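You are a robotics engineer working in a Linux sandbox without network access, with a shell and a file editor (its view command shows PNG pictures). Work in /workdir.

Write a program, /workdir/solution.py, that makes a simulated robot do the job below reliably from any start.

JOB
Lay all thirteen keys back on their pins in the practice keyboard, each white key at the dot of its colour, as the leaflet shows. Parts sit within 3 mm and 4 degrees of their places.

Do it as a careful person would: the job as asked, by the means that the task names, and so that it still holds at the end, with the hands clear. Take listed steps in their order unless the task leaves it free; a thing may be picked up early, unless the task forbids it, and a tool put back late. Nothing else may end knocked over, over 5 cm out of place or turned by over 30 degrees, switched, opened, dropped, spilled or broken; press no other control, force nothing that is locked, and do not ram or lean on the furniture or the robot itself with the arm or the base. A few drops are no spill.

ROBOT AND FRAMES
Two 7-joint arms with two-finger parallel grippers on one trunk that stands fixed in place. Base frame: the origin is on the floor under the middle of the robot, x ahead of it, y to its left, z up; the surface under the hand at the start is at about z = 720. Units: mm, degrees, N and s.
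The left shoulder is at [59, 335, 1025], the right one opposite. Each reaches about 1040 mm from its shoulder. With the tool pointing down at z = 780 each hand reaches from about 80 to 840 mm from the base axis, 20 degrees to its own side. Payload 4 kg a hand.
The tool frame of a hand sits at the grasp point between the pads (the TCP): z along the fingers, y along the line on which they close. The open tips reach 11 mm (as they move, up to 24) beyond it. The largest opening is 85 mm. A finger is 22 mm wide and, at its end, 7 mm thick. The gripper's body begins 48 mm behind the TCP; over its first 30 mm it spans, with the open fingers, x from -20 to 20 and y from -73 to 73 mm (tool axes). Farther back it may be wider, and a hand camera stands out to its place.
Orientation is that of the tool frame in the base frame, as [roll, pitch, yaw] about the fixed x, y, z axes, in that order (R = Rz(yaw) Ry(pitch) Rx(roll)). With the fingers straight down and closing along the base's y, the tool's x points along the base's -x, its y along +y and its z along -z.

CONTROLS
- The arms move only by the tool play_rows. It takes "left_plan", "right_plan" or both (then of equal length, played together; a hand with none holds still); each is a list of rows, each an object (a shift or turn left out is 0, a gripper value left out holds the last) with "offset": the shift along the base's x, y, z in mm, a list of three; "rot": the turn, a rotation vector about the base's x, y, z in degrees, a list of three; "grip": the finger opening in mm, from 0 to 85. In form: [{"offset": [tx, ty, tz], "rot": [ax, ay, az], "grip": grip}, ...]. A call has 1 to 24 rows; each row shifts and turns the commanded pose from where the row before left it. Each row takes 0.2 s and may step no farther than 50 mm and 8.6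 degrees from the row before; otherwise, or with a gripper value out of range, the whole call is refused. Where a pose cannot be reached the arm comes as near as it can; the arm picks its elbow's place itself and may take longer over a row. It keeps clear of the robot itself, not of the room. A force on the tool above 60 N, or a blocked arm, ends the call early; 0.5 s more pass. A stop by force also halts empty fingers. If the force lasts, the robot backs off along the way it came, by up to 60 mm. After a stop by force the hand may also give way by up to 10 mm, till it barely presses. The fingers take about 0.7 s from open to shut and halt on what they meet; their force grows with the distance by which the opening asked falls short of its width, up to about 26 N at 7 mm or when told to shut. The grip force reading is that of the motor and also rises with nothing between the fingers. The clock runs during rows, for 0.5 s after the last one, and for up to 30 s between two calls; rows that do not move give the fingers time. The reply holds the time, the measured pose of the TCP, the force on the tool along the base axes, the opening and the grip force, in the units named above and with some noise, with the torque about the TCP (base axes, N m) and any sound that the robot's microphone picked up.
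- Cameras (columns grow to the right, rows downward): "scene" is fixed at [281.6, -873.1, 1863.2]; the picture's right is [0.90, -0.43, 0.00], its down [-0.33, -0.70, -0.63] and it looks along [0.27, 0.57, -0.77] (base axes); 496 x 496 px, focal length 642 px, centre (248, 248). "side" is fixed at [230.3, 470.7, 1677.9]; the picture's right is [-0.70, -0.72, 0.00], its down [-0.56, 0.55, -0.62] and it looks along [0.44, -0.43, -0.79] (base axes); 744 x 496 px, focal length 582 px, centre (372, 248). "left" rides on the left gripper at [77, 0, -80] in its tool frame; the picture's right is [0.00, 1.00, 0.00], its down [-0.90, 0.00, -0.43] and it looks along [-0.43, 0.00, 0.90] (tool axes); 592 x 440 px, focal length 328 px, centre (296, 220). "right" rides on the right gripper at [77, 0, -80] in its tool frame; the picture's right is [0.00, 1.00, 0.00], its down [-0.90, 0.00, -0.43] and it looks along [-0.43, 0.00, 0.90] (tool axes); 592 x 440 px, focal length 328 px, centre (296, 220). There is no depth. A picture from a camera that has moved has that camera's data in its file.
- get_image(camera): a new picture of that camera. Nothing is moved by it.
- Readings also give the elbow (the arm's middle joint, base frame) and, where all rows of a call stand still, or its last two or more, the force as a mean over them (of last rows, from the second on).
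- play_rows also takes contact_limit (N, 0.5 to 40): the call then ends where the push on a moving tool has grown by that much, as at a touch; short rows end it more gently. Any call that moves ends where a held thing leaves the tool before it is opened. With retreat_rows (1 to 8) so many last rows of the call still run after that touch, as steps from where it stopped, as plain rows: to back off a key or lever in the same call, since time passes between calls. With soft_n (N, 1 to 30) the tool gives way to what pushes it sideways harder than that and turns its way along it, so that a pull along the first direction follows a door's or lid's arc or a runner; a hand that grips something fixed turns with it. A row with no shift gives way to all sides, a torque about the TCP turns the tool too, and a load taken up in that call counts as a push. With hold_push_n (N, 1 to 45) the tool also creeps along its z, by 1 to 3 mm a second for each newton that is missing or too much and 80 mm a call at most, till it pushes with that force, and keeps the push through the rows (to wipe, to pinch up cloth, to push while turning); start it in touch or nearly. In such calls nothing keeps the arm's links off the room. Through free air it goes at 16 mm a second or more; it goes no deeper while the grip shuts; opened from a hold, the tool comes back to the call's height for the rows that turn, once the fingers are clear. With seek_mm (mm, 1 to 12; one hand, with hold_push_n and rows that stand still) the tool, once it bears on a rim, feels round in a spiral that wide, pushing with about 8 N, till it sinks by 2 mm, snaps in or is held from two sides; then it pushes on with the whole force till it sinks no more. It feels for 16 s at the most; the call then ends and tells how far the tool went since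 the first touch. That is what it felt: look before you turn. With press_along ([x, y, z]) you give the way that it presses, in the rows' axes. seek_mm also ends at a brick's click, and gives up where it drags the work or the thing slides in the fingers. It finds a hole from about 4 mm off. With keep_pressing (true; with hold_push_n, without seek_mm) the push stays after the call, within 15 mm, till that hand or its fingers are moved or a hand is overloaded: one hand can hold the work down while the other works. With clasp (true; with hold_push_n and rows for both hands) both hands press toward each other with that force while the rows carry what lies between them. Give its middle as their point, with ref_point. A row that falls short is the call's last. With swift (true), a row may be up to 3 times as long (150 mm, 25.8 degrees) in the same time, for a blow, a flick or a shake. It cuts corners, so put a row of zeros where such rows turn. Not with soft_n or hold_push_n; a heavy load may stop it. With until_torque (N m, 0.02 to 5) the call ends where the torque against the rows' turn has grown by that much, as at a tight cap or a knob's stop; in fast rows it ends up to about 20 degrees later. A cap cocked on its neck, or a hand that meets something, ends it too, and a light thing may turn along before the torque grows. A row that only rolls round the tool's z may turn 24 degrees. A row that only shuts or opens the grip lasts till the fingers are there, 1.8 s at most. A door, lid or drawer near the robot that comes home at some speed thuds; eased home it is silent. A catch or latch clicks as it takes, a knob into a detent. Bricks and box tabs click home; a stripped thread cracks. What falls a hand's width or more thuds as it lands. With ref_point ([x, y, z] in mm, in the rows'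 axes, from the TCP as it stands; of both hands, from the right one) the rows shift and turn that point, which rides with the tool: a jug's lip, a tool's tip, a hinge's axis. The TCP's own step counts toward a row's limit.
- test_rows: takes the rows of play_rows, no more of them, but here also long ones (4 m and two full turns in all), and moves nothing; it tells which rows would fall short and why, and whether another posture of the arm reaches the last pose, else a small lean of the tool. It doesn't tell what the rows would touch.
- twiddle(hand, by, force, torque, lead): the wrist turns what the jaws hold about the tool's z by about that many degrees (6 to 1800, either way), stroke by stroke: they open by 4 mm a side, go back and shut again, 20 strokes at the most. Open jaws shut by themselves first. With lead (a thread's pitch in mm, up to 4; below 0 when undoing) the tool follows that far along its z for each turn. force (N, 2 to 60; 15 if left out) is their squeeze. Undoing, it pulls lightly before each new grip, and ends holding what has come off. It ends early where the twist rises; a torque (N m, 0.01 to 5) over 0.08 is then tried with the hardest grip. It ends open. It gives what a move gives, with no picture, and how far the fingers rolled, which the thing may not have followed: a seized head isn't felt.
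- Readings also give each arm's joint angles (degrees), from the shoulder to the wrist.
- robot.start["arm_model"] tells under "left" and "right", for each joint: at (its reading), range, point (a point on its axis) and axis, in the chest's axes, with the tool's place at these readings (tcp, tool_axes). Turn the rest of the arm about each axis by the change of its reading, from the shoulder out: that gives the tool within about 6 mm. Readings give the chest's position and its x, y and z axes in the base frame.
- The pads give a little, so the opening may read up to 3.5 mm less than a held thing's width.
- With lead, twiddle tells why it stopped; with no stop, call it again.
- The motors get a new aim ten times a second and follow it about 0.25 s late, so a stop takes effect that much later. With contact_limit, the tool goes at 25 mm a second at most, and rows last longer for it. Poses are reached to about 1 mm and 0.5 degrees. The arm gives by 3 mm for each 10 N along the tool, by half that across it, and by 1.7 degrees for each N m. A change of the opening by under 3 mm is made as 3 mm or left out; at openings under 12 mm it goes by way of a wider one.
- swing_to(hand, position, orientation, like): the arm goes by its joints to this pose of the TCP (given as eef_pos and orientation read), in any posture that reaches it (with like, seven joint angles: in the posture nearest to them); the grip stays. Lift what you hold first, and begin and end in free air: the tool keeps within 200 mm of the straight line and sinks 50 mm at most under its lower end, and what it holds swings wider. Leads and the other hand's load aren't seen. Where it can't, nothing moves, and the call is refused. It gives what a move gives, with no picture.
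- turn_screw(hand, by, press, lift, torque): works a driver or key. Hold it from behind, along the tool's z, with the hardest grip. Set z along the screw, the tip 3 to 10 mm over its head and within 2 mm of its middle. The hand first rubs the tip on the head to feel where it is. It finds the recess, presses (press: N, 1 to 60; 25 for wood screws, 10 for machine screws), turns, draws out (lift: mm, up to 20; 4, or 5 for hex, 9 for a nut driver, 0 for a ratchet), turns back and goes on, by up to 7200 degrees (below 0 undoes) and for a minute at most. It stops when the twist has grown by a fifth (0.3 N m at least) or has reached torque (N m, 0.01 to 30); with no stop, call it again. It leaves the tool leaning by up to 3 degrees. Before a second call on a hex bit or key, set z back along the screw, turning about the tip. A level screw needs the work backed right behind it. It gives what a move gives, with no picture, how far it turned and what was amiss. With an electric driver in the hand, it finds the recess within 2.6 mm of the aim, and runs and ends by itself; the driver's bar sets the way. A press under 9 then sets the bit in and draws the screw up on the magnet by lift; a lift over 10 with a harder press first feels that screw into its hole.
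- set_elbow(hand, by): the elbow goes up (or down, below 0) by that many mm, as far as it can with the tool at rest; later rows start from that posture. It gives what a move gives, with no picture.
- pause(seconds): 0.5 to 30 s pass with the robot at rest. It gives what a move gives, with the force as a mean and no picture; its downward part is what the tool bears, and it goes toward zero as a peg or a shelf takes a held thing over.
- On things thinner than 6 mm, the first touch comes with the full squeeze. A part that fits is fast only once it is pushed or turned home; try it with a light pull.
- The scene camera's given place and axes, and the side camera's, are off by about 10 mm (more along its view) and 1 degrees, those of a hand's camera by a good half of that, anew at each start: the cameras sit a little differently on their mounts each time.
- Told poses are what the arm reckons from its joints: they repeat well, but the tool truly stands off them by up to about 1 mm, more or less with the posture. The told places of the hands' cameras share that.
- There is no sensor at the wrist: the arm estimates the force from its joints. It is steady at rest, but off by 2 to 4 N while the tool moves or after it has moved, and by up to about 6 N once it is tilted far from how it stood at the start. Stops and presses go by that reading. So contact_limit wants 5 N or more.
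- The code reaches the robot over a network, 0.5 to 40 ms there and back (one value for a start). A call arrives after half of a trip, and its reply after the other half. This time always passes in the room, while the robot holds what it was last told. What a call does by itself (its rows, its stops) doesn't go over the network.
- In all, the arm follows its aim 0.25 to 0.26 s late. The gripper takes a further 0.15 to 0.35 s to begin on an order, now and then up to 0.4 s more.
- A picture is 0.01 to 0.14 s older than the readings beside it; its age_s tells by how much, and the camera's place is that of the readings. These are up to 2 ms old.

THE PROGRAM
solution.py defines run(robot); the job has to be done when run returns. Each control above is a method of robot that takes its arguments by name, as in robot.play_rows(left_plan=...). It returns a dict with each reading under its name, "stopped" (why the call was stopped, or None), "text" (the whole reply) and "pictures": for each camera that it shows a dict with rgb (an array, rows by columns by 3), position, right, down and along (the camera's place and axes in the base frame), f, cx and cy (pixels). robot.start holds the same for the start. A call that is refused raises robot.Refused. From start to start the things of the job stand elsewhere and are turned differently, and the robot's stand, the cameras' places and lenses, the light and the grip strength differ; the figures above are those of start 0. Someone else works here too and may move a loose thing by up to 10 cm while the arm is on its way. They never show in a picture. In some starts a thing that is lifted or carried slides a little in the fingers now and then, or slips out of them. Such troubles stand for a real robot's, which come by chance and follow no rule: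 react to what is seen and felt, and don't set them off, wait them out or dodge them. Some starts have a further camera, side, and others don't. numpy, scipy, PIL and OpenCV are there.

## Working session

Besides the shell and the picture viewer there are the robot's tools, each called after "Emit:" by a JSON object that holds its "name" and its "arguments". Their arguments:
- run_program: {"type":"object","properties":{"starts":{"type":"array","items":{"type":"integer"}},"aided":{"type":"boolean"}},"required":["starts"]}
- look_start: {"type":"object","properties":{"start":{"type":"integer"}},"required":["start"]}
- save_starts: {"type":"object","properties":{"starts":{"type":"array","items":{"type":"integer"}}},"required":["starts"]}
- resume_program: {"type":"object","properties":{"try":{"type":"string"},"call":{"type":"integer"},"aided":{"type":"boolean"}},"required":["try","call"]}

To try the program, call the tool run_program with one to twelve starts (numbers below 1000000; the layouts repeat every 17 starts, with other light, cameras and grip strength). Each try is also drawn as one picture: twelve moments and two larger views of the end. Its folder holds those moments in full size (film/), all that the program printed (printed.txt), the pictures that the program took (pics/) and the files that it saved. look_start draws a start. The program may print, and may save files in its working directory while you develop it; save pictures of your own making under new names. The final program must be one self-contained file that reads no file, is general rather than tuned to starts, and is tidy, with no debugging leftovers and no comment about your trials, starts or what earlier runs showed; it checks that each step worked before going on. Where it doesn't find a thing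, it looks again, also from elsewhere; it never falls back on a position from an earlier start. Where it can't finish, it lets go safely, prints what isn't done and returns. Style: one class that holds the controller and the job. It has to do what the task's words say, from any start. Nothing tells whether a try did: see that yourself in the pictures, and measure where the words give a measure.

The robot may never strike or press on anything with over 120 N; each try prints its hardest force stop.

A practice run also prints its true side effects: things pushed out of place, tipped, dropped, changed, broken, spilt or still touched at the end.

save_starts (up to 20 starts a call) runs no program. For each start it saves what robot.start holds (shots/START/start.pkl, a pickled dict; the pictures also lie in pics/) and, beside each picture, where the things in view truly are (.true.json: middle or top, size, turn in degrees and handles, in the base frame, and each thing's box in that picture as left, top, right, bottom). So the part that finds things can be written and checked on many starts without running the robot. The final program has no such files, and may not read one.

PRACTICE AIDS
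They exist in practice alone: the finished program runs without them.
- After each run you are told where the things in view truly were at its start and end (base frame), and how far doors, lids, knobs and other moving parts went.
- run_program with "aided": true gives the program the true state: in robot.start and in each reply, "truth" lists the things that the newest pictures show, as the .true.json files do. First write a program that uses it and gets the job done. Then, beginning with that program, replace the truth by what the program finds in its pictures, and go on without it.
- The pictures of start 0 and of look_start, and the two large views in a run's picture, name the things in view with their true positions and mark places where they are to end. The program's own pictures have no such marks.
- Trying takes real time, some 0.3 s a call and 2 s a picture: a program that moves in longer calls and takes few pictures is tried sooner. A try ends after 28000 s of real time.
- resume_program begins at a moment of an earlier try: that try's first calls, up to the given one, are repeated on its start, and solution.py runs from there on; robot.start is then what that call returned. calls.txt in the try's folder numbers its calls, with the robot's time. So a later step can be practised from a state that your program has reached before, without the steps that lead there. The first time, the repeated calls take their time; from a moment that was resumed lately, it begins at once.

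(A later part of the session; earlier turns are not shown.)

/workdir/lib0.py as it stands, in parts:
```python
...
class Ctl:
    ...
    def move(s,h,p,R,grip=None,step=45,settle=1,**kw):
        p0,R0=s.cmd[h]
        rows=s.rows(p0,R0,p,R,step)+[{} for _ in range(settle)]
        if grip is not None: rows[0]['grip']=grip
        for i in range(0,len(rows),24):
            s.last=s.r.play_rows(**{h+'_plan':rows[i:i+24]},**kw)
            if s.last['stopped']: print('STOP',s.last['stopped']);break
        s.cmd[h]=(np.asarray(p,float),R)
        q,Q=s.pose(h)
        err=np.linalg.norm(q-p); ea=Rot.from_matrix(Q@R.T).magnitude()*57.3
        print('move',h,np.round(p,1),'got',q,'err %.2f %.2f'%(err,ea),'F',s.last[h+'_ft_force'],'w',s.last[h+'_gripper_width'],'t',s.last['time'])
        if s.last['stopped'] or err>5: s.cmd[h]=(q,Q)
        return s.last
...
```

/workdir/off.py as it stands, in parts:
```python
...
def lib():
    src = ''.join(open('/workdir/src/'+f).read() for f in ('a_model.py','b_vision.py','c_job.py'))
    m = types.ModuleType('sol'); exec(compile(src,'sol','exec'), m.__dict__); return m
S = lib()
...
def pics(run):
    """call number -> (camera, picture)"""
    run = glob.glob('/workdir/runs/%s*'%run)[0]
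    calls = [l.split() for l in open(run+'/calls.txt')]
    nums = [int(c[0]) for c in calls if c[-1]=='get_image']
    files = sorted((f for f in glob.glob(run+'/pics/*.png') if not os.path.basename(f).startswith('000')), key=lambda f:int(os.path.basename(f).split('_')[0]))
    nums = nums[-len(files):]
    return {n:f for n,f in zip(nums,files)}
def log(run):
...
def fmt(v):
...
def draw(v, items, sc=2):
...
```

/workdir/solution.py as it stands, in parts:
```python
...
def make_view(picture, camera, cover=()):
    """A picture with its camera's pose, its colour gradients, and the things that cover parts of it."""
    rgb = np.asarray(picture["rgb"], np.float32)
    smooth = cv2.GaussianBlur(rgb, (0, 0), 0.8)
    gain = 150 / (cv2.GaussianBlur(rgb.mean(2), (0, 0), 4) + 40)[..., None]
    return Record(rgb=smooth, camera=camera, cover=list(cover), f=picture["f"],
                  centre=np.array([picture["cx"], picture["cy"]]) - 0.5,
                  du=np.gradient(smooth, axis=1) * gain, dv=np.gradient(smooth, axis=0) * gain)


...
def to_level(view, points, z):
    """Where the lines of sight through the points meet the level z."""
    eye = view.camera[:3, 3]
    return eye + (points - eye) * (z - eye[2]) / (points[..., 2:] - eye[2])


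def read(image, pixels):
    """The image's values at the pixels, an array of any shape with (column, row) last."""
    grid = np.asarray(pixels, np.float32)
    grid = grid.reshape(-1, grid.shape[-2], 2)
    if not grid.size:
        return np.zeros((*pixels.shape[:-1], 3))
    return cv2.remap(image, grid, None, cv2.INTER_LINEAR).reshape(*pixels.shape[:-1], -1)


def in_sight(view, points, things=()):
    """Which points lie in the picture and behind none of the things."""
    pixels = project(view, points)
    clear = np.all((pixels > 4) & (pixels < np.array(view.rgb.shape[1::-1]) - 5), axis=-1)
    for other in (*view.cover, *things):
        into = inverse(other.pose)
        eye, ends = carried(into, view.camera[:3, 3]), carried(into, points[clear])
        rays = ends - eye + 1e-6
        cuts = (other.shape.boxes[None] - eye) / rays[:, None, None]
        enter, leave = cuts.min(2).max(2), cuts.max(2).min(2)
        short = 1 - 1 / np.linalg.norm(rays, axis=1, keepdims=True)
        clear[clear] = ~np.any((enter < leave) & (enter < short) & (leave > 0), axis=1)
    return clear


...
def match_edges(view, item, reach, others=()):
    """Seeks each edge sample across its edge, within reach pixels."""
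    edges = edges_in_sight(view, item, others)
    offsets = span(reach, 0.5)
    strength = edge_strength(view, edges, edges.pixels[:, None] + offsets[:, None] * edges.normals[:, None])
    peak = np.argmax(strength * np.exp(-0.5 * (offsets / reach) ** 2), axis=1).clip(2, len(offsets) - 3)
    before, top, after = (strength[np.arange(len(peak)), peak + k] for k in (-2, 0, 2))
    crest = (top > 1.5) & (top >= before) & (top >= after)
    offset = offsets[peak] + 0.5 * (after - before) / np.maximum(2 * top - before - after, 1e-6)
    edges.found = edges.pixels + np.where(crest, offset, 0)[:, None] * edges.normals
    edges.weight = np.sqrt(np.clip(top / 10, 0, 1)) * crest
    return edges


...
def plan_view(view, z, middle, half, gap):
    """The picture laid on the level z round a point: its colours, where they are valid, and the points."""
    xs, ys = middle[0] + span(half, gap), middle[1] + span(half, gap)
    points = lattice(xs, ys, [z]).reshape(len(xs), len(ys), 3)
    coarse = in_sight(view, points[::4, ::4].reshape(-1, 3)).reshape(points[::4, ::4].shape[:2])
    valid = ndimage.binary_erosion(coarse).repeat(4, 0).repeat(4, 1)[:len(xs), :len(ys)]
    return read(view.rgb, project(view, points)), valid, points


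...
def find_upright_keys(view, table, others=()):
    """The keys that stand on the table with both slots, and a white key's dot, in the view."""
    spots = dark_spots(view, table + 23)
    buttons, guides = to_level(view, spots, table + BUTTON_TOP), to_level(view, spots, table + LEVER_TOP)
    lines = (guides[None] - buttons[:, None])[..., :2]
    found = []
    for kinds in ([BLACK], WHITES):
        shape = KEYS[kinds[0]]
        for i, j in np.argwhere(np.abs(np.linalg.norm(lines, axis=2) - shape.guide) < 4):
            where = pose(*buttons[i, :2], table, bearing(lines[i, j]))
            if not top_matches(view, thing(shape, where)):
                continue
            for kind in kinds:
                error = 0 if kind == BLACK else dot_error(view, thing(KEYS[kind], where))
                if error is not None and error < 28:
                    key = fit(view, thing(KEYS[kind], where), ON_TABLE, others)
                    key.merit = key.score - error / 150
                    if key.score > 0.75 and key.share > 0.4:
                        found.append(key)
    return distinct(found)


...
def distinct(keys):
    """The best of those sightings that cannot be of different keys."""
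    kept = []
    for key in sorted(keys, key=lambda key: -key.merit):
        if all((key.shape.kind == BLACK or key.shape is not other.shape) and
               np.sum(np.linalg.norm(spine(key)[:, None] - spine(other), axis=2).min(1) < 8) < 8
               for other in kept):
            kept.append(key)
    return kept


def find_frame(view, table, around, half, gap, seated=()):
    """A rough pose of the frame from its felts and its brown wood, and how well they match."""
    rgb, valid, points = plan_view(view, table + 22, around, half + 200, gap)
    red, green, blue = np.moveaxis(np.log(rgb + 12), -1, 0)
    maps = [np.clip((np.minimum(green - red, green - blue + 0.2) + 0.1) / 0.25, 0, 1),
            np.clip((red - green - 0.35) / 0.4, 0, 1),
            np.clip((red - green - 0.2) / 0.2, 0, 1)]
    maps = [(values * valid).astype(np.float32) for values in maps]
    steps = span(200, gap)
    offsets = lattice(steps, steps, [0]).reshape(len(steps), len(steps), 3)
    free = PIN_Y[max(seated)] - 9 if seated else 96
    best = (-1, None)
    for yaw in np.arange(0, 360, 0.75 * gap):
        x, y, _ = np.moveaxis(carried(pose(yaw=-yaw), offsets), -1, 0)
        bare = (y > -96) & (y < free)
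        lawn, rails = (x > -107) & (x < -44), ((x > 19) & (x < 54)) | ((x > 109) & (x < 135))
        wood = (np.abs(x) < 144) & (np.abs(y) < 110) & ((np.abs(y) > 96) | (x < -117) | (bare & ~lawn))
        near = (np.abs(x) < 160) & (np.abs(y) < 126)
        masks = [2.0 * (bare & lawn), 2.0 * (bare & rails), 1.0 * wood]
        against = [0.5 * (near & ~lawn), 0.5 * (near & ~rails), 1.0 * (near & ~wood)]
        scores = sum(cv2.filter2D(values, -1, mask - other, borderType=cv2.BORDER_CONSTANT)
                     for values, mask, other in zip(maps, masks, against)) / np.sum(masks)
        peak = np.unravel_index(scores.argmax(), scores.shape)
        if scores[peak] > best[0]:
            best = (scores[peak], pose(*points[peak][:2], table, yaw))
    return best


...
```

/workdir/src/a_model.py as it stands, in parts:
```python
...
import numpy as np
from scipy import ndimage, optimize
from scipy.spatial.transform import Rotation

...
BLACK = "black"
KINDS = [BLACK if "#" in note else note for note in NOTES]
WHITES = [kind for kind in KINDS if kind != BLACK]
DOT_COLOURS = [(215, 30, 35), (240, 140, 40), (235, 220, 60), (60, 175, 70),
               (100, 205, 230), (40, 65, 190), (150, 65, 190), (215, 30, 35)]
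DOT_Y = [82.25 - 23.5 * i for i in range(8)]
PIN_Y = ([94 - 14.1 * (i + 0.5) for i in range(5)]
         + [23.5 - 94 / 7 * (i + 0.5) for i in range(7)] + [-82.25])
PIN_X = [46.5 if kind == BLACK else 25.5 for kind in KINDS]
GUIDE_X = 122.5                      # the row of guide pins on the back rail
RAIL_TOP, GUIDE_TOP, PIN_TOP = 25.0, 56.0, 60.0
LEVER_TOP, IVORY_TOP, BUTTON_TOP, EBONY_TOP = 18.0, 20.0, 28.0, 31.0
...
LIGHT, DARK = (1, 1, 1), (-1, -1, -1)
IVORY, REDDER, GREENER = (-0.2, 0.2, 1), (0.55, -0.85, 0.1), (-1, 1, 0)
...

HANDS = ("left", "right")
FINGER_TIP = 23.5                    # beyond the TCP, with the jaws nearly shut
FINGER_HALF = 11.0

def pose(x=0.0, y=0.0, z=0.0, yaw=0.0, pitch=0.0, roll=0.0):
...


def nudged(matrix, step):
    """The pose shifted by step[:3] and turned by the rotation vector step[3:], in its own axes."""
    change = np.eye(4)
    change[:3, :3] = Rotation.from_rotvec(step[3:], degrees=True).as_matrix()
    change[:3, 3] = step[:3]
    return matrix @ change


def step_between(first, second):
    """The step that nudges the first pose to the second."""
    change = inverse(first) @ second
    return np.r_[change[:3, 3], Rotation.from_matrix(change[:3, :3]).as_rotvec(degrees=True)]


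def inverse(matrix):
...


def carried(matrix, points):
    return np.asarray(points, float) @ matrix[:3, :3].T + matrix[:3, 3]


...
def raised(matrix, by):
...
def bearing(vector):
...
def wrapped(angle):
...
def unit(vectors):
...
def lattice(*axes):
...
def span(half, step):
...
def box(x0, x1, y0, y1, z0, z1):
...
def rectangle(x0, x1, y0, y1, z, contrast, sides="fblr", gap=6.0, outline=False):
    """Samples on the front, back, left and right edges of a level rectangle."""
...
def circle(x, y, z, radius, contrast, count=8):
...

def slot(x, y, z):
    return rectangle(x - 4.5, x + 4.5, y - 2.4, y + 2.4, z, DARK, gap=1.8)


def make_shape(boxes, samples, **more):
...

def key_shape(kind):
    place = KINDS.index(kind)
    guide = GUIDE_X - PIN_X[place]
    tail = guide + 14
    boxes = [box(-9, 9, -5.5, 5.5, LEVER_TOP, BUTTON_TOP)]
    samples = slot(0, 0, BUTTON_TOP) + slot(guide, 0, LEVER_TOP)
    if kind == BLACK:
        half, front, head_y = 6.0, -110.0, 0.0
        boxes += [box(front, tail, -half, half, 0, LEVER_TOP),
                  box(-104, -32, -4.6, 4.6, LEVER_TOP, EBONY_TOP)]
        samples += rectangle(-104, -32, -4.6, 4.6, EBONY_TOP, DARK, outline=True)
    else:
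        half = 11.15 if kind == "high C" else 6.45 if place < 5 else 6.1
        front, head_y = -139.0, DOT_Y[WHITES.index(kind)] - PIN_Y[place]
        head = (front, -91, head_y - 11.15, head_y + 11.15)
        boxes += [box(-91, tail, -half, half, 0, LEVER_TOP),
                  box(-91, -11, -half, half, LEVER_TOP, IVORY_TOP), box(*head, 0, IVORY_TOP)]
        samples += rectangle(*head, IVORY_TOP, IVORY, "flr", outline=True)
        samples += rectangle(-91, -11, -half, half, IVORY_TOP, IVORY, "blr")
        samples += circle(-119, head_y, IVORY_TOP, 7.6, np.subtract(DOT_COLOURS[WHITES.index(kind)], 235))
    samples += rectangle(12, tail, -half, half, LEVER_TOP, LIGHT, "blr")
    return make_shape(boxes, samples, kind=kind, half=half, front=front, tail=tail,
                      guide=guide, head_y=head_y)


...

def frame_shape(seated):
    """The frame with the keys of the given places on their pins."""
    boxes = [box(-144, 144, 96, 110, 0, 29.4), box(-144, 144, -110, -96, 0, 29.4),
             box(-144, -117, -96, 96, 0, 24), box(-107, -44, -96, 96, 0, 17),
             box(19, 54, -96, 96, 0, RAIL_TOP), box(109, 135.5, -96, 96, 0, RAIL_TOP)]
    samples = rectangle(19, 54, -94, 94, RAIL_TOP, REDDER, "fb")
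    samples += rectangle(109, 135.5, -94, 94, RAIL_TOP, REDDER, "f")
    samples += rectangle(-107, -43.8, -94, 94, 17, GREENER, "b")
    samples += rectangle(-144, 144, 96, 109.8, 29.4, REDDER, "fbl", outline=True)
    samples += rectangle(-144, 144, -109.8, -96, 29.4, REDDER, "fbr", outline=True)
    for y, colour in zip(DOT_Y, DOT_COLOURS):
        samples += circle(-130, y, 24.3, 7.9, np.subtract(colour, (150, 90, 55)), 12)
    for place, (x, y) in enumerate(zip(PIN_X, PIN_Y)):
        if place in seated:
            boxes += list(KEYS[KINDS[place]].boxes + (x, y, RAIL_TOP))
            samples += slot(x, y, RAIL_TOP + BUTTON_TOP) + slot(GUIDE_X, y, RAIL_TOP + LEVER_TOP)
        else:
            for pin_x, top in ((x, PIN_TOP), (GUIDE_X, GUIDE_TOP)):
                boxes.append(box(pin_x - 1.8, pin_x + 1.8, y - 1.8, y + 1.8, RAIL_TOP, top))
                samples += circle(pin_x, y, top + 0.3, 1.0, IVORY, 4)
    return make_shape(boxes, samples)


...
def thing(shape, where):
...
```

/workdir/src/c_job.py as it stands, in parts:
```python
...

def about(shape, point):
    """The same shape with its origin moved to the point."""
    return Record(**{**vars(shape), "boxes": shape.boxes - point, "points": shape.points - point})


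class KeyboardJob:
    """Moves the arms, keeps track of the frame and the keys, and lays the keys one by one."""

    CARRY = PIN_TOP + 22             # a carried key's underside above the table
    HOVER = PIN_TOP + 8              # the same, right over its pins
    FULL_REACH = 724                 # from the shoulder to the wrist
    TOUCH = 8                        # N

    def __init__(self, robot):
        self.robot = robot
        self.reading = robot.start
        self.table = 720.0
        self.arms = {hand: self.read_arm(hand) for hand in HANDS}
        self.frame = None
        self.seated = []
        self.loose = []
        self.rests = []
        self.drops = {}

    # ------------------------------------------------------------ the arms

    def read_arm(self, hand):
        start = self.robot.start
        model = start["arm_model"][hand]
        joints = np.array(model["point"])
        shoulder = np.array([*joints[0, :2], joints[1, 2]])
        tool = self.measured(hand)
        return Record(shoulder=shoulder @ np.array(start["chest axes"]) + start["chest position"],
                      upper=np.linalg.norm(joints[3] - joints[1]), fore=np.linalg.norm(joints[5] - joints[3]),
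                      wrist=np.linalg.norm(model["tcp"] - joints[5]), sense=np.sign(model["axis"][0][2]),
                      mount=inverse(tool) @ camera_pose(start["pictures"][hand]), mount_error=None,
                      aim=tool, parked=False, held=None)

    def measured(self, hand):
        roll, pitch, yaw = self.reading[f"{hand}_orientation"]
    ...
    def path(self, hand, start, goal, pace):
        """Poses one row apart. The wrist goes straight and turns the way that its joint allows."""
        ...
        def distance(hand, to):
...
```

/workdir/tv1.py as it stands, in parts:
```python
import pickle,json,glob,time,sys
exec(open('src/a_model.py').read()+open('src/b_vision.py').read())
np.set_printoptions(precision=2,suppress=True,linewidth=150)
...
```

View /workdir/tmp/a.png

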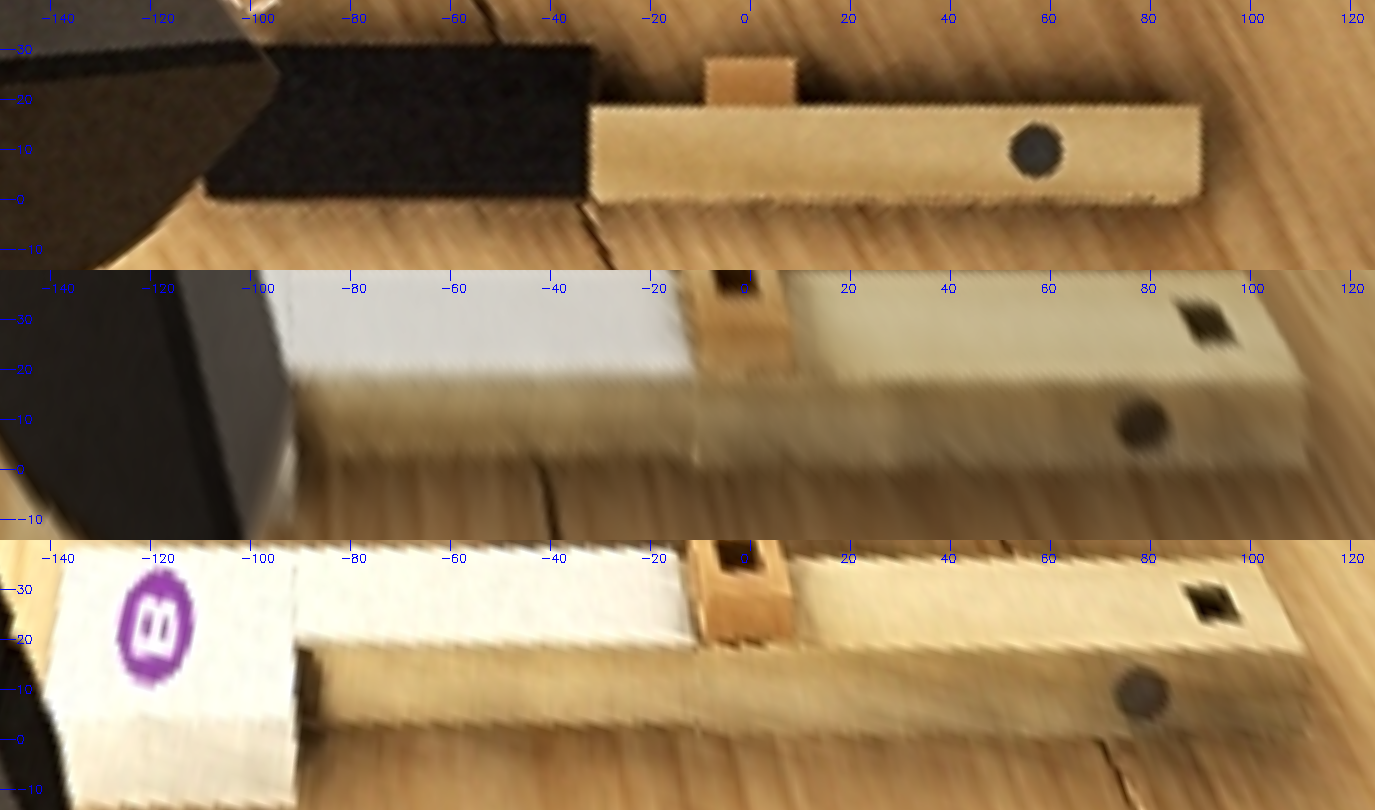

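```bash
cd /workdir && cp -r src src_v1 && python3 - <<'E'
s=open('src/a_model.py').read()
s=s.replace("from scipy import ndimage, optimize\n","from scipy import ndimage, optimize, spatial\n")
s=s.replace("RAIL_TOP, GUIDE_TOP, PIN_TOP = 25.0, 56.0, 60.0","RAIL_TOP, SEAT_TOP, GUIDE_TOP, PIN_TOP = 25.0, 26.0, 56.0, 60.0")
s=s.replace('''HANDS = ("left", "right")
''','''HANDS = ("left", "right")
TABLE = 720.0
''')
a=s.index('def nudged('); b=s.index('def step_between(')
s=s[:a]+'''def nudged(matrix, steps):
    """The pose shifted by step[:3] and turned by the rotation vector step[3:], in its own axes.

    Many steps give many poses.
    """
    steps = np.asarray(steps, float)
    change = np.tile(np.eye(4), (*steps.shape[:-1], 1, 1))
    change[..., :3, :3] = Rotation.from_rotvec(steps[..., 3:], degrees=True).as_matrix()
    change[..., :3, 3] = steps[..., :3]
    return matrix @ change


'''+s[b:]
s=s.replace('''    return np.asarray(points, float) @ matrix[:3, :3].T + matrix[:3, 3]
''','''    """The points as one pose, or each of many poses, places them."""
    shift = matrix[:3, 3] if matrix.ndim == 2 else matrix[:, None, :3, 3]
    return np.asarray(points, float) @ np.swapaxes(matrix[..., :3, :3], -1, -2) + shift
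''')
a=s.index('def key_shape('); b=s.index('def frame_shape(')
s=s[:a]+'''def key_shape(kind, quarter):
    """A key that has rolled so many quarter turns, with its lever centred on y = 0 and resting on z = 0.

    Its mark is the dark spot near its tail; its patches lie on its wood and on its ebony or ivory.
    """
    place, black = KINDS.index(kind), kind == BLACK
    guide = GUIDE_X - PIN_X[place]
    tail = guide + 14
    half = 6.0 if black else 11.15 if kind == "high C" else 6.45 if place < 5 else 6.1
    head_y = 0.0 if black else DOT_Y[WHITES.index(kind)] - PIN_Y[place]
    width, height = (LEVER_TOP, 2 * half) if quarter % 2 else (2 * half, LEVER_TOP)
    roll = pose(z=height / 2, roll=90 * quarter) @ pose(z=-LEVER_TOP / 2)

    def part(*bounds):
        return np.sort(carried(roll, box(*bounds)), axis=0)

    def face(bounds, contrast, sides, outline=False):
        (x0, y0, _), (x1, y1, z) = bounds
        return rectangle(x0, x1, y0, y1, z, contrast, sides, outline=outline)

    def patch(bounds):
        (x0, y0, _), (x1, y1, z) = bounds
        return lattice(np.arange(x0 + 6, x1 - 4, 6), (y0 + y1) / 2 + np.array([-1.5, 1.5]), [z])

    button = part(-9, 9, -5.5, 5.5, LEVER_TOP, BUTTON_TOP)
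    samples = face(part(12, tail, -half, half, 0, LEVER_TOP), LIGHT, "blr")
    if black:
        front, neck, contrast = -110.0, -32.0, DARK
        finish = part(-104, neck, -4.6, 4.6, LEVER_TOP, EBONY_TOP)
        head = part(front, neck, -half, half, 0, EBONY_TOP if quarter % 2 else LEVER_TOP)
    else:
        front, neck, contrast = -139.0, -91.0, IVORY
        finish = part(neck, -11, -half, half, LEVER_TOP, IVORY_TOP)
        head = part(front, neck, head_y - 11.15, head_y + 11.15, 0, IVORY_TOP)
    if quarter == 0:
        mark = (guide, 0, height)
        samples += slot(0, 0, BUTTON_TOP) + slot(*mark) + face(finish, contrast, "fblr" if black else "blr", black)
        if not black:
            samples += face(head, IVORY, "flr", True)
            samples += circle(-119, head_y, IVORY_TOP, 7.6, np.subtract(DOT_COLOURS[WHITES.index(kind)], 235))
    else:
        samples += face(head, contrast, "flr", True) + face(head, contrast, "b", head[1, 2] > height + 2)
        samples += face(part(neck, -12, -half, half, 0, LEVER_TOP if quarter == 2 or black else IVORY_TOP), LIGHT, "lr")
        if quarter == 2:
            mark = (guide, 0, height)
            samples += slot(0, 0, height, 3.6) + slot(*mark, 3.6)
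        else:
            mark = (tail - 33, 0, height)
            samples += circle(*mark, 5.2, DARK, 12) + face(button, LIGHT, "fb" + "r-l"[quarter - 1])
    return make_shape([part(neck, tail, -half, half, 0, LEVER_TOP), head, finish, button], samples,
                      kind=kind, quarter=quarter, width=width, height=height, front=front, tail=tail,
                      guide=guide, head_y=head_y, mark=np.array(mark),
                      wood=patch(part(10, tail - 40, -half, half, 0, LEVER_TOP)),
                      finish=patch(head if quarter else finish))


SHAPES = {(kind, quarter): key_shape(kind, quarter) for kind in [BLACK, *WHITES] for quarter in range(4)}
KEYS = {kind: SHAPES[kind, 0] for kind in KINDS}


def seat(place):
    """A key's pose on its pins, in the frame's axes."""
    return pose(PIN_X[place], PIN_Y[place], SEAT_TOP)


'''+s[b:]
s=s.replace('''def slot(x, y, z):
    return rectangle(x - 4.5, x + 4.5, y - 2.4, y + 2.4, z, DARK, gap=1.8)''','''def slot(x, y, z, half=2.4):
    return rectangle(x - 2.1 - half, x + 2.1 + half, y - half, y + half, z, DARK, gap=1.8)''')
s=s.replace('''            boxes += list(KEYS[KINDS[place]].boxes + (x, y, RAIL_TOP))
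            samples += slot(x, y, RAIL_TOP + BUTTON_TOP) + slot(GUIDE_X, y, RAIL_TOP + LEVER_TOP)
        else:
            for pin_x, top in ((x, PIN_TOP), (GUIDE_X, GUIDE_TOP)):
                boxes.append(box(pin_x - 1.8, pin_x + 1.8, y - 1.8, y + 1.8, RAIL_TOP, top))
                samples += circle(pin_x, y, top + 0.3, 1.0, IVORY, 4)
''','''            boxes += list(KEYS[KINDS[place]].boxes + (x, y, SEAT_TOP))
            samples += slot(x, y, SEAT_TOP + BUTTON_TOP) + slot(GUIDE_X, y, SEAT_TOP + LEVER_TOP)
        for pin_x, top in ((x, PIN_TOP), (GUIDE_X, GUIDE_TOP)):
            boxes.append(box(pin_x - 1.8, pin_x + 1.8, y - 1.8, y + 1.8, RAIL_TOP, top))
            if place not in seated:
                samples += circle(pin_x, y, top + 0.3, 1.0, IVORY, 4)
''')
s+='''

def about(shape, point):
    """The same shape with its origin moved to the point."""
    return Record(**{**vars(shape), "boxes": shape.boxes - point, "points": shape.points - point})


def middle(item):
    return carried(item.pose, (item.shape.boxes[:, 0].min(0) + item.shape.boxes[:, 1].max(0)) / 2)


def spine(key):
    return carried(key.pose, lattice(np.arange(key.shape.front, key.shape.tail, 5), [0], [key.shape.height / 2]))


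def corners(item):
    return carried(item.pose, np.vstack([lattice(*bounds.T) for bounds in item.shape.boxes]))


def footprint(shape):
    """Points that cover the shape as seen from above."""
    return np.vstack([lattice(*(np.linspace(low, high, int((high - low) / 8) + 2) for low, high in bounds.T[:2]), [0])
                      for bounds in shape.boxes])


def put_on_table(shape, where):
    """The pose raised or lowered until the shape just touches the table."""
    return raised(where, TABLE - corners(thing(shape, where))[:, 2].min())


def levelled(where):
    return pose(*where[:3, 3], bearing(where[:2, 0]))


def lies_flat(key):
    """Whether the key lies on the bare table, as against leaning or lying on something."""
    pitch, roll = np.degrees(np.abs(key.pose[2, :2]))
    return pitch < (3.5, 3.5, 7, 3.5)[key.shape.quarter] and roll < 8 and corners(key)[:, 2].min() < TABLE + 4
'''
open('src/a_model.py','w').write(s)
E
cat > src/b_vision.py <<'E'


# ---------------------------------------------------------------- pictures

def camera_pose(picture):
    u, _, v = np.linalg.svd(np.array([picture[axis] for axis in ("right", "down", "along")]).T)
    matrix = np.eye(4)
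    matrix[:3, :3], matrix[:3, 3] = u @ v, picture["position"]
    return matrix


def make_view(picture, camera, cover=()):
    """A picture with its camera's pose, its colour gradients, and the things that cover parts of it."""
    rgb = np.asarray(picture["rgb"], np.float32)
    smooth = cv2.GaussianBlur(rgb, (0, 0), 0.8)
    gain = 150 / (cv2.GaussianBlur(rgb.mean(2), (0, 0), 4) + 40)[..., None]
    return Record(rgb=smooth, camera=camera, cover=list(cover), f=picture["f"],
                  centre=np.array([picture["cx"], picture["cy"]]) - 0.5,
                  du=np.gradient(smooth, axis=1) * gain, dv=np.gradient(smooth, axis=0) * gain)


def project(view, points, where=np.eye(4)):
    """The pixels of points that are given in the axes of one pose, or of each of many."""
    local = carried(inverse(view.camera) @ where, points)
    return local[..., :2] / np.maximum(local[..., 2:], 1.0) * view.f + view.centre


def to_level(view, points, z):
    """Where the lines of sight through the points meet the level z."""
    eye = view.camera[:3, 3]
    return eye + (points - eye) * (z - eye[2]) / (points[..., 2:] - eye[2])


def read(image, pixels):
    """The image's values at the pixels, an array of any shape with (column, row) last."""
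    if not pixels.size:
        return np.zeros((*pixels.shape[:-1], 3))
    grid = np.asarray(pixels, np.float32).reshape(-1, pixels.shape[-2], 2)
    return cv2.remap(image, grid, None, cv2.INTER_LINEAR).reshape(*pixels.shape[:-1], -1)


def in_sight(view, points, things=()):
    """Which points lie in the picture and behind none of the things."""
    pixels = project(view, points)
    clear = np.all((pixels > 4) & (pixels < np.array(view.rgb.shape[1::-1]) - 5), axis=-1)
    for other in (*view.cover, *things):
        into = inverse(other.pose)
        eye, ends = carried(into, view.camera[:3, 3]), carried(into, points[clear])
        rays = ends - eye + 1e-6
        cuts = (other.shape.boxes[None] - eye) / rays[:, None, None]
        enter, leave = cuts.min(2).max(2), cuts.max(2).min(2)
        short = 1 - 1 / np.linalg.norm(rays, axis=1, keepdims=True)
        clear[clear] = ~np.any((enter < leave) & (enter < short) & (leave > 0), axis=1)
    return clear


def some_edges(shape, which):
    return Record(points=shape.points[which], inward=shape.inward[which], contrast=shape.contrast[which])


def edges_in_sight(view, item, others=()):
    """The item's edge samples that the view should show."""
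    shape = item.shape
    eye = carried(inverse(item.pose), view.camera[:3, 3])
    backed = np.sum((eye - shape.points) * shape.inward, axis=1) < -3
    outside = carried(item.pose, shape.points - 0.7 * shape.inward + (0, 0, 0.3))
    return some_edges(shape, in_sight(view, outside, (item, *others)) & ~(shape.outline & backed))


def edge_pixels(view, edges, where):
    """The samples' pixels, and their inward normals in the picture."""
    pixels = project(view, edges.points, where)
    along = project(view, edges.points + np.cross(edges.inward, (0, 0, 1)), where) - pixels
    return pixels, unit(along[..., ::-1] * (1, -1))


def edge_strength(view, edges, pixels, normals):
    """The expected colour step at pixels[..., sample], in grey levels per pixel."""
    across, down = (np.einsum("...ij,ij->...i", read(slope, pixels), edges.contrast) for slope in (view.du, view.dv))
    return across * normals[..., 0] + down * normals[..., 1]


def agreement(view, edges, poses):
    """For each pose, from about 0 where the picture has no such edges to 1 where it has them all."""
    sums = [np.clip(edge_strength(view, edges, *edge_pixels(view, edges, part)) / 6, -1, 1).sum(1)
            for part in np.array_split(poses, len(poses) // 500 + 1)]
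    return np.concatenate(sums) / max(len(edges.points), 1)


def best_of(views, item, poses, others=()):
    """The item at that one of the poses, all near its own, at which its edges agree best with the views."""
    scores = sum(agreement(view, edges_in_sight(view, item, others), poses) for view in views)
    return thing(item.shape, poses[scores.argmax()])


def level_poses(where, shift, turn, gap=1.0):
    return nudged(where, lattice(span(shift, gap), span(shift, gap), [0], [0], [0], span(turn, gap / 2)))


def match_edges(view, item, reach, others=()):
    """Seeks each edge sample across its edge, within reach pixels."""
    edges = edges_in_sight(view, item, others)
    pixels, edges.normals = edge_pixels(view, edges, item.pose)
    offsets = span(reach, 0.5)
    strength = edge_strength(view, edges, pixels + offsets[:, None, None] * edges.normals, edges.normals).T
    peak = np.argmax(strength * np.exp(-0.5 * (offsets / reach) ** 2), axis=1).clip(2, len(offsets) - 3)
    before, top, after = (strength[np.arange(len(peak)), peak + k] for k in (-2, 0, 2))
    crest = (top > 1.5) & (top >= before) & (top >= after)
    offset = offsets[peak] + 0.5 * (after - before) / np.maximum(2 * top - before - after, 1e-6)
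    edges.found = pixels + np.where(crest, offset, 0)[:, None] * edges.normals
    edges.weight = np.sqrt(np.clip(top / 10, 0, 1)) * crest
    return edges


def misses(sights, where):
    """How far, in pixels, the edges of a thing at one pose or many lie off those found in each view."""
    return np.concatenate([np.sum((project(view, edges.points, where) - edges.found) * edges.normals, axis=-1)
                           for view, edges in sights], axis=-1)


def fit(views, item, spread, others=()):
    """Fits the item's pose to the views. The spread tells how far each of its six steps may be off.

    The result has the worst view's score, and the count and share of the samples in sight.
    """
    step, stiffness = np.zeros(6), np.diag(np.asarray(spread, float) ** -2)
    for reach, softness in ((4, 1.5), (3, 1.0), (2.5, 0.6), (2.5, 0.5)):
        now = thing(item.shape, nudged(item.pose, step))
        sights = [(view, match_edges(view, now, reach, others)) for view in views]
        weight = np.concatenate([edges.weight for _, edges in sights])
        rates = (misses(sights, nudged(item.pose, step + 0.01 * np.eye(6))) - misses(sights, now.pose)) / 0.01
        for _ in range(3):
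            miss = misses(sights, nudged(item.pose, step))
            weighted = rates * (weight / 0.7) ** 2 / (1 + (miss / softness) ** 2)
            step -= np.linalg.solve(weighted @ rates.T + stiffness, weighted @ miss + stiffness @ step)
    result = thing(item.shape, nudged(item.pose, step))
    sights = [(view, edges_in_sight(view, result, others)) for view in views]
    result.count = np.mean([len(edges.points) for _, edges in sights])
    result.share = result.count / len(item.shape.points)
    result.score = min((agreement(view, edges, result.pose[None])[0] for view, edges in sights
                        if len(edges.points) >= 15), default=0.0)
    return result


ON_TABLE = (8, 8, 0.01, 0.01, 0.01, 4)


def plan_view(view, z, centre, half, gap):
    """The picture laid on the level z round a point: its colours, where they are valid, and the points."""
    xs, ys = centre[0] + span(half, gap), centre[1] + span(half, gap)
    points = lattice(xs, ys, [z]).reshape(len(xs), len(ys), 3)
    coarse = in_sight(view, points[::4, ::4].reshape(-1, 3)).reshape(points[::4, ::4].shape[:2])
    valid = ndimage.binary_erosion(coarse).repeat(4, 0).repeat(4, 1)[:len(xs), :len(ys)]
    return read(view.rgb, project(view, points)), valid, points


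def colour_at(view, item, points):
    """The middle colour at those of the item's points that are in sight, if most of them are."""
    points = carried(item.pose, points)
    clear = in_sight(view, points)
    return np.median(read(view.rgb, project(view, points[clear])), axis=0) + 1 if clear.mean() > 0.5 else None


def hue(colour):
    return bearing((2 * colour[0] - colour[1] - colour[2], 3 ** 0.5 * (colour[1] - colour[2])))


def finish_matches(view, key):
    """Whether the key's front is as black, or as white, as it should be beside its wooden lever."""
    wood, finish = colour_at(view, key, key.shape.wood), colour_at(view, key, key.shape.finish)
    if wood is None or finish is None or wood[2] > 0.93 * wood[1] or wood[1] < 0.7 * wood[0]:
        return False
    if key.shape.kind == BLACK:
        return finish.mean() < 0.5 * wood.mean()
    return finish[2] / finish[0] > 1.12 * wood[2] / wood[0] and finish.mean() > 0.85 * wood.mean()


def dot_error(view, key):
    """By how many degrees the hue of a white key's dot differs from its kind's; endless if unseen."""
    if key.shape.kind == BLACK or key.shape.quarter:
        return 0.0
    disc = lattice(span(6, 1.5), span(6, 1.5), [0])
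    dot = carried(key.pose, disc[np.linalg.norm(disc, axis=1) < 6.5] + (-119, key.shape.head_y, IVORY_TOP))
    dot = dot[in_sight(view, dot)]
    ivory = colour_at(view, key, lattice([-104, -99], key.shape.head_y + span(6, 3), [IVORY_TOP]))
    if len(dot) < 30 or ivory is None:
        return np.inf
    colour = read(view.rgb, project(view, dot)).mean(0) / ivory
    return abs(wrapped(hue(colour) - hue(DOT_COLOURS[WHITES.index(key.shape.kind)])))


def dark_spots(view, z):
    """Small dark spots, such as the keys' slots and lead weights, as points on the level z."""
    eye, along = view.camera[:3, 3], view.camera[:3, 2]
    rgb, valid, points = plan_view(view, z, to_level(view, eye + along, z), min(eye[2] - z + 60, 420), 1.0)
    light = np.log(rgb.mean(2) + 15)
    pit = cv2.GaussianBlur(cv2.morphologyEx(light, cv2.MORPH_BLACKHAT, np.ones((11, 11))), (0, 0), 2.0)
    peaks = (pit == ndimage.maximum_filter(pit, 9)) & (pit > 0.2) & valid
    return points[peaks][np.argsort(-pit[peaks])[:250]]


def find_upright_keys(view, others=()):
    """The keys that stand on the table with both slots, and a white key's dot, in the view."""
    spots = dark_spots(view, TABLE + 23)
    buttons, guides = to_level(view, spots, TABLE + BUTTON_TOP), to_level(view, spots, TABLE + LEVER_TOP)
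    lines = (guides[None] - buttons[:, None])[..., :2]
    found = []
    for kinds in ([BLACK], WHITES):
        shape = KEYS[kinds[0]]
        for i, j in np.argwhere(np.abs(np.linalg.norm(lines, axis=2) - shape.guide) < 4):
            where = pose(*buttons[i, :2], TABLE, bearing(lines[i, j]))
            if not finish_matches(view, thing(shape, where)):
                continue
            for kind in kinds:
                error = dot_error(view, thing(KEYS[kind], where))
                if error < 28:
                    key = fit([view], thing(KEYS[kind], where), ON_TABLE, others)
                    key.merit = key.score + key.share / 5 - error / 150
                    if key.score > 0.75 and key.share > 0.4:
                        found.append(key)
    return distinct(found)


def at_depths(view, key, rises, steps):
    """Poses of the key that keep its mark on one line of sight, each with the steps about the mark."""
    mark = carried(key.pose, key.shape.mark)
    poses = []
    for rise in rises:
        pivot = key.pose.copy()
        pivot[:3, 3] = to_level(view, mark, mark[2] + rise)
        poses.append(nudged(pivot, steps) @ pose(*-key.shape.mark))
    return np.concatenate(poses)


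def find_fallen_keys(view, kinds, known):
    """Rough poses of keys of these kinds in any posture, sought round dark spots that no known key explains."""
    spots = dark_spots(view, TABLE + 20)
    for key in known:
        marks = to_level(view, carried(key.pose, [key.shape.mark, (0, 0, BUTTON_TOP)]), TABLE + 20)
        spots = spots[spatial.distance.cdist(spots, marks).min(1) > 5]
    turns = nudged(np.eye(4), lattice([0], [0], [0], [0], [0], np.arange(-180, 180, 2)))
    steps = lattice(span(1.5, 1.5), span(1.5, 1.5), [0], [0], span(8, 4), span(2, 0.5))
    found = []
    for kind, quarter in product(kinds, range(4)):
        shape = SHAPES[kind, quarter]
        edges, rough = some_edges(shape, slice(None, None, 3)), []
        for spot in spots[:120]:
            poses = pose(*spot) @ turns @ pose(*-shape.mark)
            scores = agreement(view, edges, poses)
            rough.append((scores.max(), thing(shape, poses[scores.argmax()])))
        for _, key in sorted(rough, key=lambda pair: -pair[0])[:3]:
            key = best_of([view], key, at_depths(view, key, range(-8, 57, 8), steps))
            key = fit([view], key, (4, 4, 6, 5, 4, 3))
            key.merit = key.score
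            if key.score > 0.55 and key.share > 0.4 and finish_matches(view, key):
                found.append(key)
    return sorted(found, key=lambda key: -key.merit)


def locate_fallen_key(views, rough, kinds):
    """The full pose of a key seen from several places, and which of the kinds and postures fits it best."""
    steps = lattice(span(6, 3), [0], [0], span(30, 15), span(16, 2), span(1, 1))
    rough = fit(views, best_of(views, rough, at_depths(views[0], rough, span(28, 2), steps)), (4, 4, 4, 10, 3, 3))
    centre = rough.pose @ pose(z=rough.shape.height / 2)
    keys = []
    for kind, turn in product(kinds, (0, -1, 1)):
        shape = SHAPES[kind, (rough.shape.quarter + turn) % 4]
        where = centre @ pose(roll=-90 * turn) @ pose(z=-shape.height / 2)
        if where[2, 2] > 0.55:
            key = fit(views, thing(shape, where), (3, 3, 3, 8, 2, 2))
            key.merit = key.score - min(60, *(dot_error(view, key) for view in views)) / 150
            keys.append(key)
    return max(keys, key=lambda key: key.merit, default=rough)


def coincide(key, other):
    return np.sum(spatial.distance.cdist(spine(key), spine(other)).min(1) < 8) >= 8


def distinct(keys):
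    """The best of those sightings that cannot be of different keys."""
    kept = []
    for key in sorted(keys, key=lambda key: -key.merit):
        named = key.shape.kind != BLACK and key.shape.quarter == 0
        if not any(coincide(key, other) or (named and key.shape is other.shape) for other in kept):
            kept.append(key)
    return kept


def find_frame(view, around, half, gap, seated=()):
    """A rough pose of the frame from its felts and its brown wood, and how well they match."""
    rgb, valid, points = plan_view(view, TABLE + 22, around, half + 200, gap)
    red, green, blue = np.moveaxis(np.log(rgb + 12), -1, 0)
    maps = [np.clip((np.minimum(green - red, green - blue + 0.2) + 0.1) / 0.25, 0, 1),
            np.clip((red - green - 0.35) / 0.4, 0, 1),
            np.clip((red - green - 0.2) / 0.2, 0, 1)]
    maps = [(values * valid).astype(np.float32) for values in maps]
    steps = span(200, gap)
    offsets = lattice(steps, steps, [0]).reshape(len(steps), len(steps), 3)
    free = PIN_Y[max(seated)] - 9 if seated else 96
    best = (-1, None)
    for yaw in np.arange(0, 360, 0.75 * gap):
        x, y, _ = np.moveaxis(carried(pose(yaw=-yaw), offsets), -1, 0)
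        bare = (y > -96) & (y < free)
        lawn, rails = (x > -107) & (x < -44), ((x > 19) & (x < 54)) | ((x > 109) & (x < 135))
        wood = (np.abs(x) < 144) & (np.abs(y) < 110) & ((np.abs(y) > 96) | (x < -117) | (bare & ~lawn))
        near = (np.abs(x) < 160) & (np.abs(y) < 126)
        masks = [2.0 * (bare & lawn), 2.0 * (bare & rails), 1.0 * wood]
        against = [0.5 * (near & ~lawn), 0.5 * (near & ~rails), 1.0 * (near & ~wood)]
        scores = sum(cv2.filter2D(values, -1, mask - other, borderType=cv2.BORDER_CONSTANT)
                     for values, mask, other in zip(maps, masks, against)) / np.sum(masks)
        peak = np.unravel_index(scores.argmax(), scores.shape)
        if scores[peak] > best[0]:
            best = (scores[peak], pose(*points[peak][:2], TABLE, yaw))
    return best
E
cat > tmp/t8.py <<'E'
import sys,time,types; sys.path.insert(0,'/workdir')
src=open('/workdir/off.py').read().replace(",'c_job.py'","")
exec(src)
P = pics('008')
errL=[-0.96,5.32,2.32,0.38,-0.54,0.35]; errR=[2.54,-5.07,4.22,-0.36,-0.58,-0.29]
for n in (85,95,83):
    v=view(P[n],errL); t=time.time()
    up=S.find_upright_keys(v); print(n,[(k.shape.kind,round(k.score,2)) for k in up],time.time()-t); t=time.time()
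    f=S.find_fallen_keys(v,['black','low C'],up); print(time.time()-t)
    for k in f: print('  ',k.shape.kind,k.shape.quarter,fmt(k.pose),'%.2f %.2f'%(k.score,k.share))
    if n==85:
        t=time.time()
        vs=[v,view(P[99],errL),view(P[103],errL)]
        k=S.locate_fallen_key(vs,f[0],['black']); print('   =>',k.shape.quarter,fmt(k.pose),k.score,S.middle(k),time.time()-t)
        Image.fromarray(draw(v,[k])).save('tmp/a.png')
E
python3 tmp/t8.py
```

```text
85 [('black', np.float64(1.0)), ('black', np.float64(1.0))] 0.5442211627960205
1.8313181400299072
   black 3 <790.3 483.1 717.7|-1.0 -1.0 -30.9> 1.00 0.86
   low C 0 <714.3 252.3 709.5|0.7 -3.0 -3.2> 1.00 0.73
   low C 3 <834.4 244.1 710.6|4.5 -4.1 86.7> 0.56 0.83
   => 3 <789.1 482.5 720.4|-1.7 -0.5 -30.8> 0.9875502505804861 [783.91 493.4  726.1 ] 0.787022590637207Traceback (most recent call last):
  File "/workdir/tmp/t8.py", line 15, in <module>
    Image.fromarray(draw(v,[k])).save('tmp/a.png')
                    ~~~~^^^^^^^
  File "<string>", line 38, in draw
AttributeError: 'types.SimpleNamespace' object has no attribute 'pixels'
```

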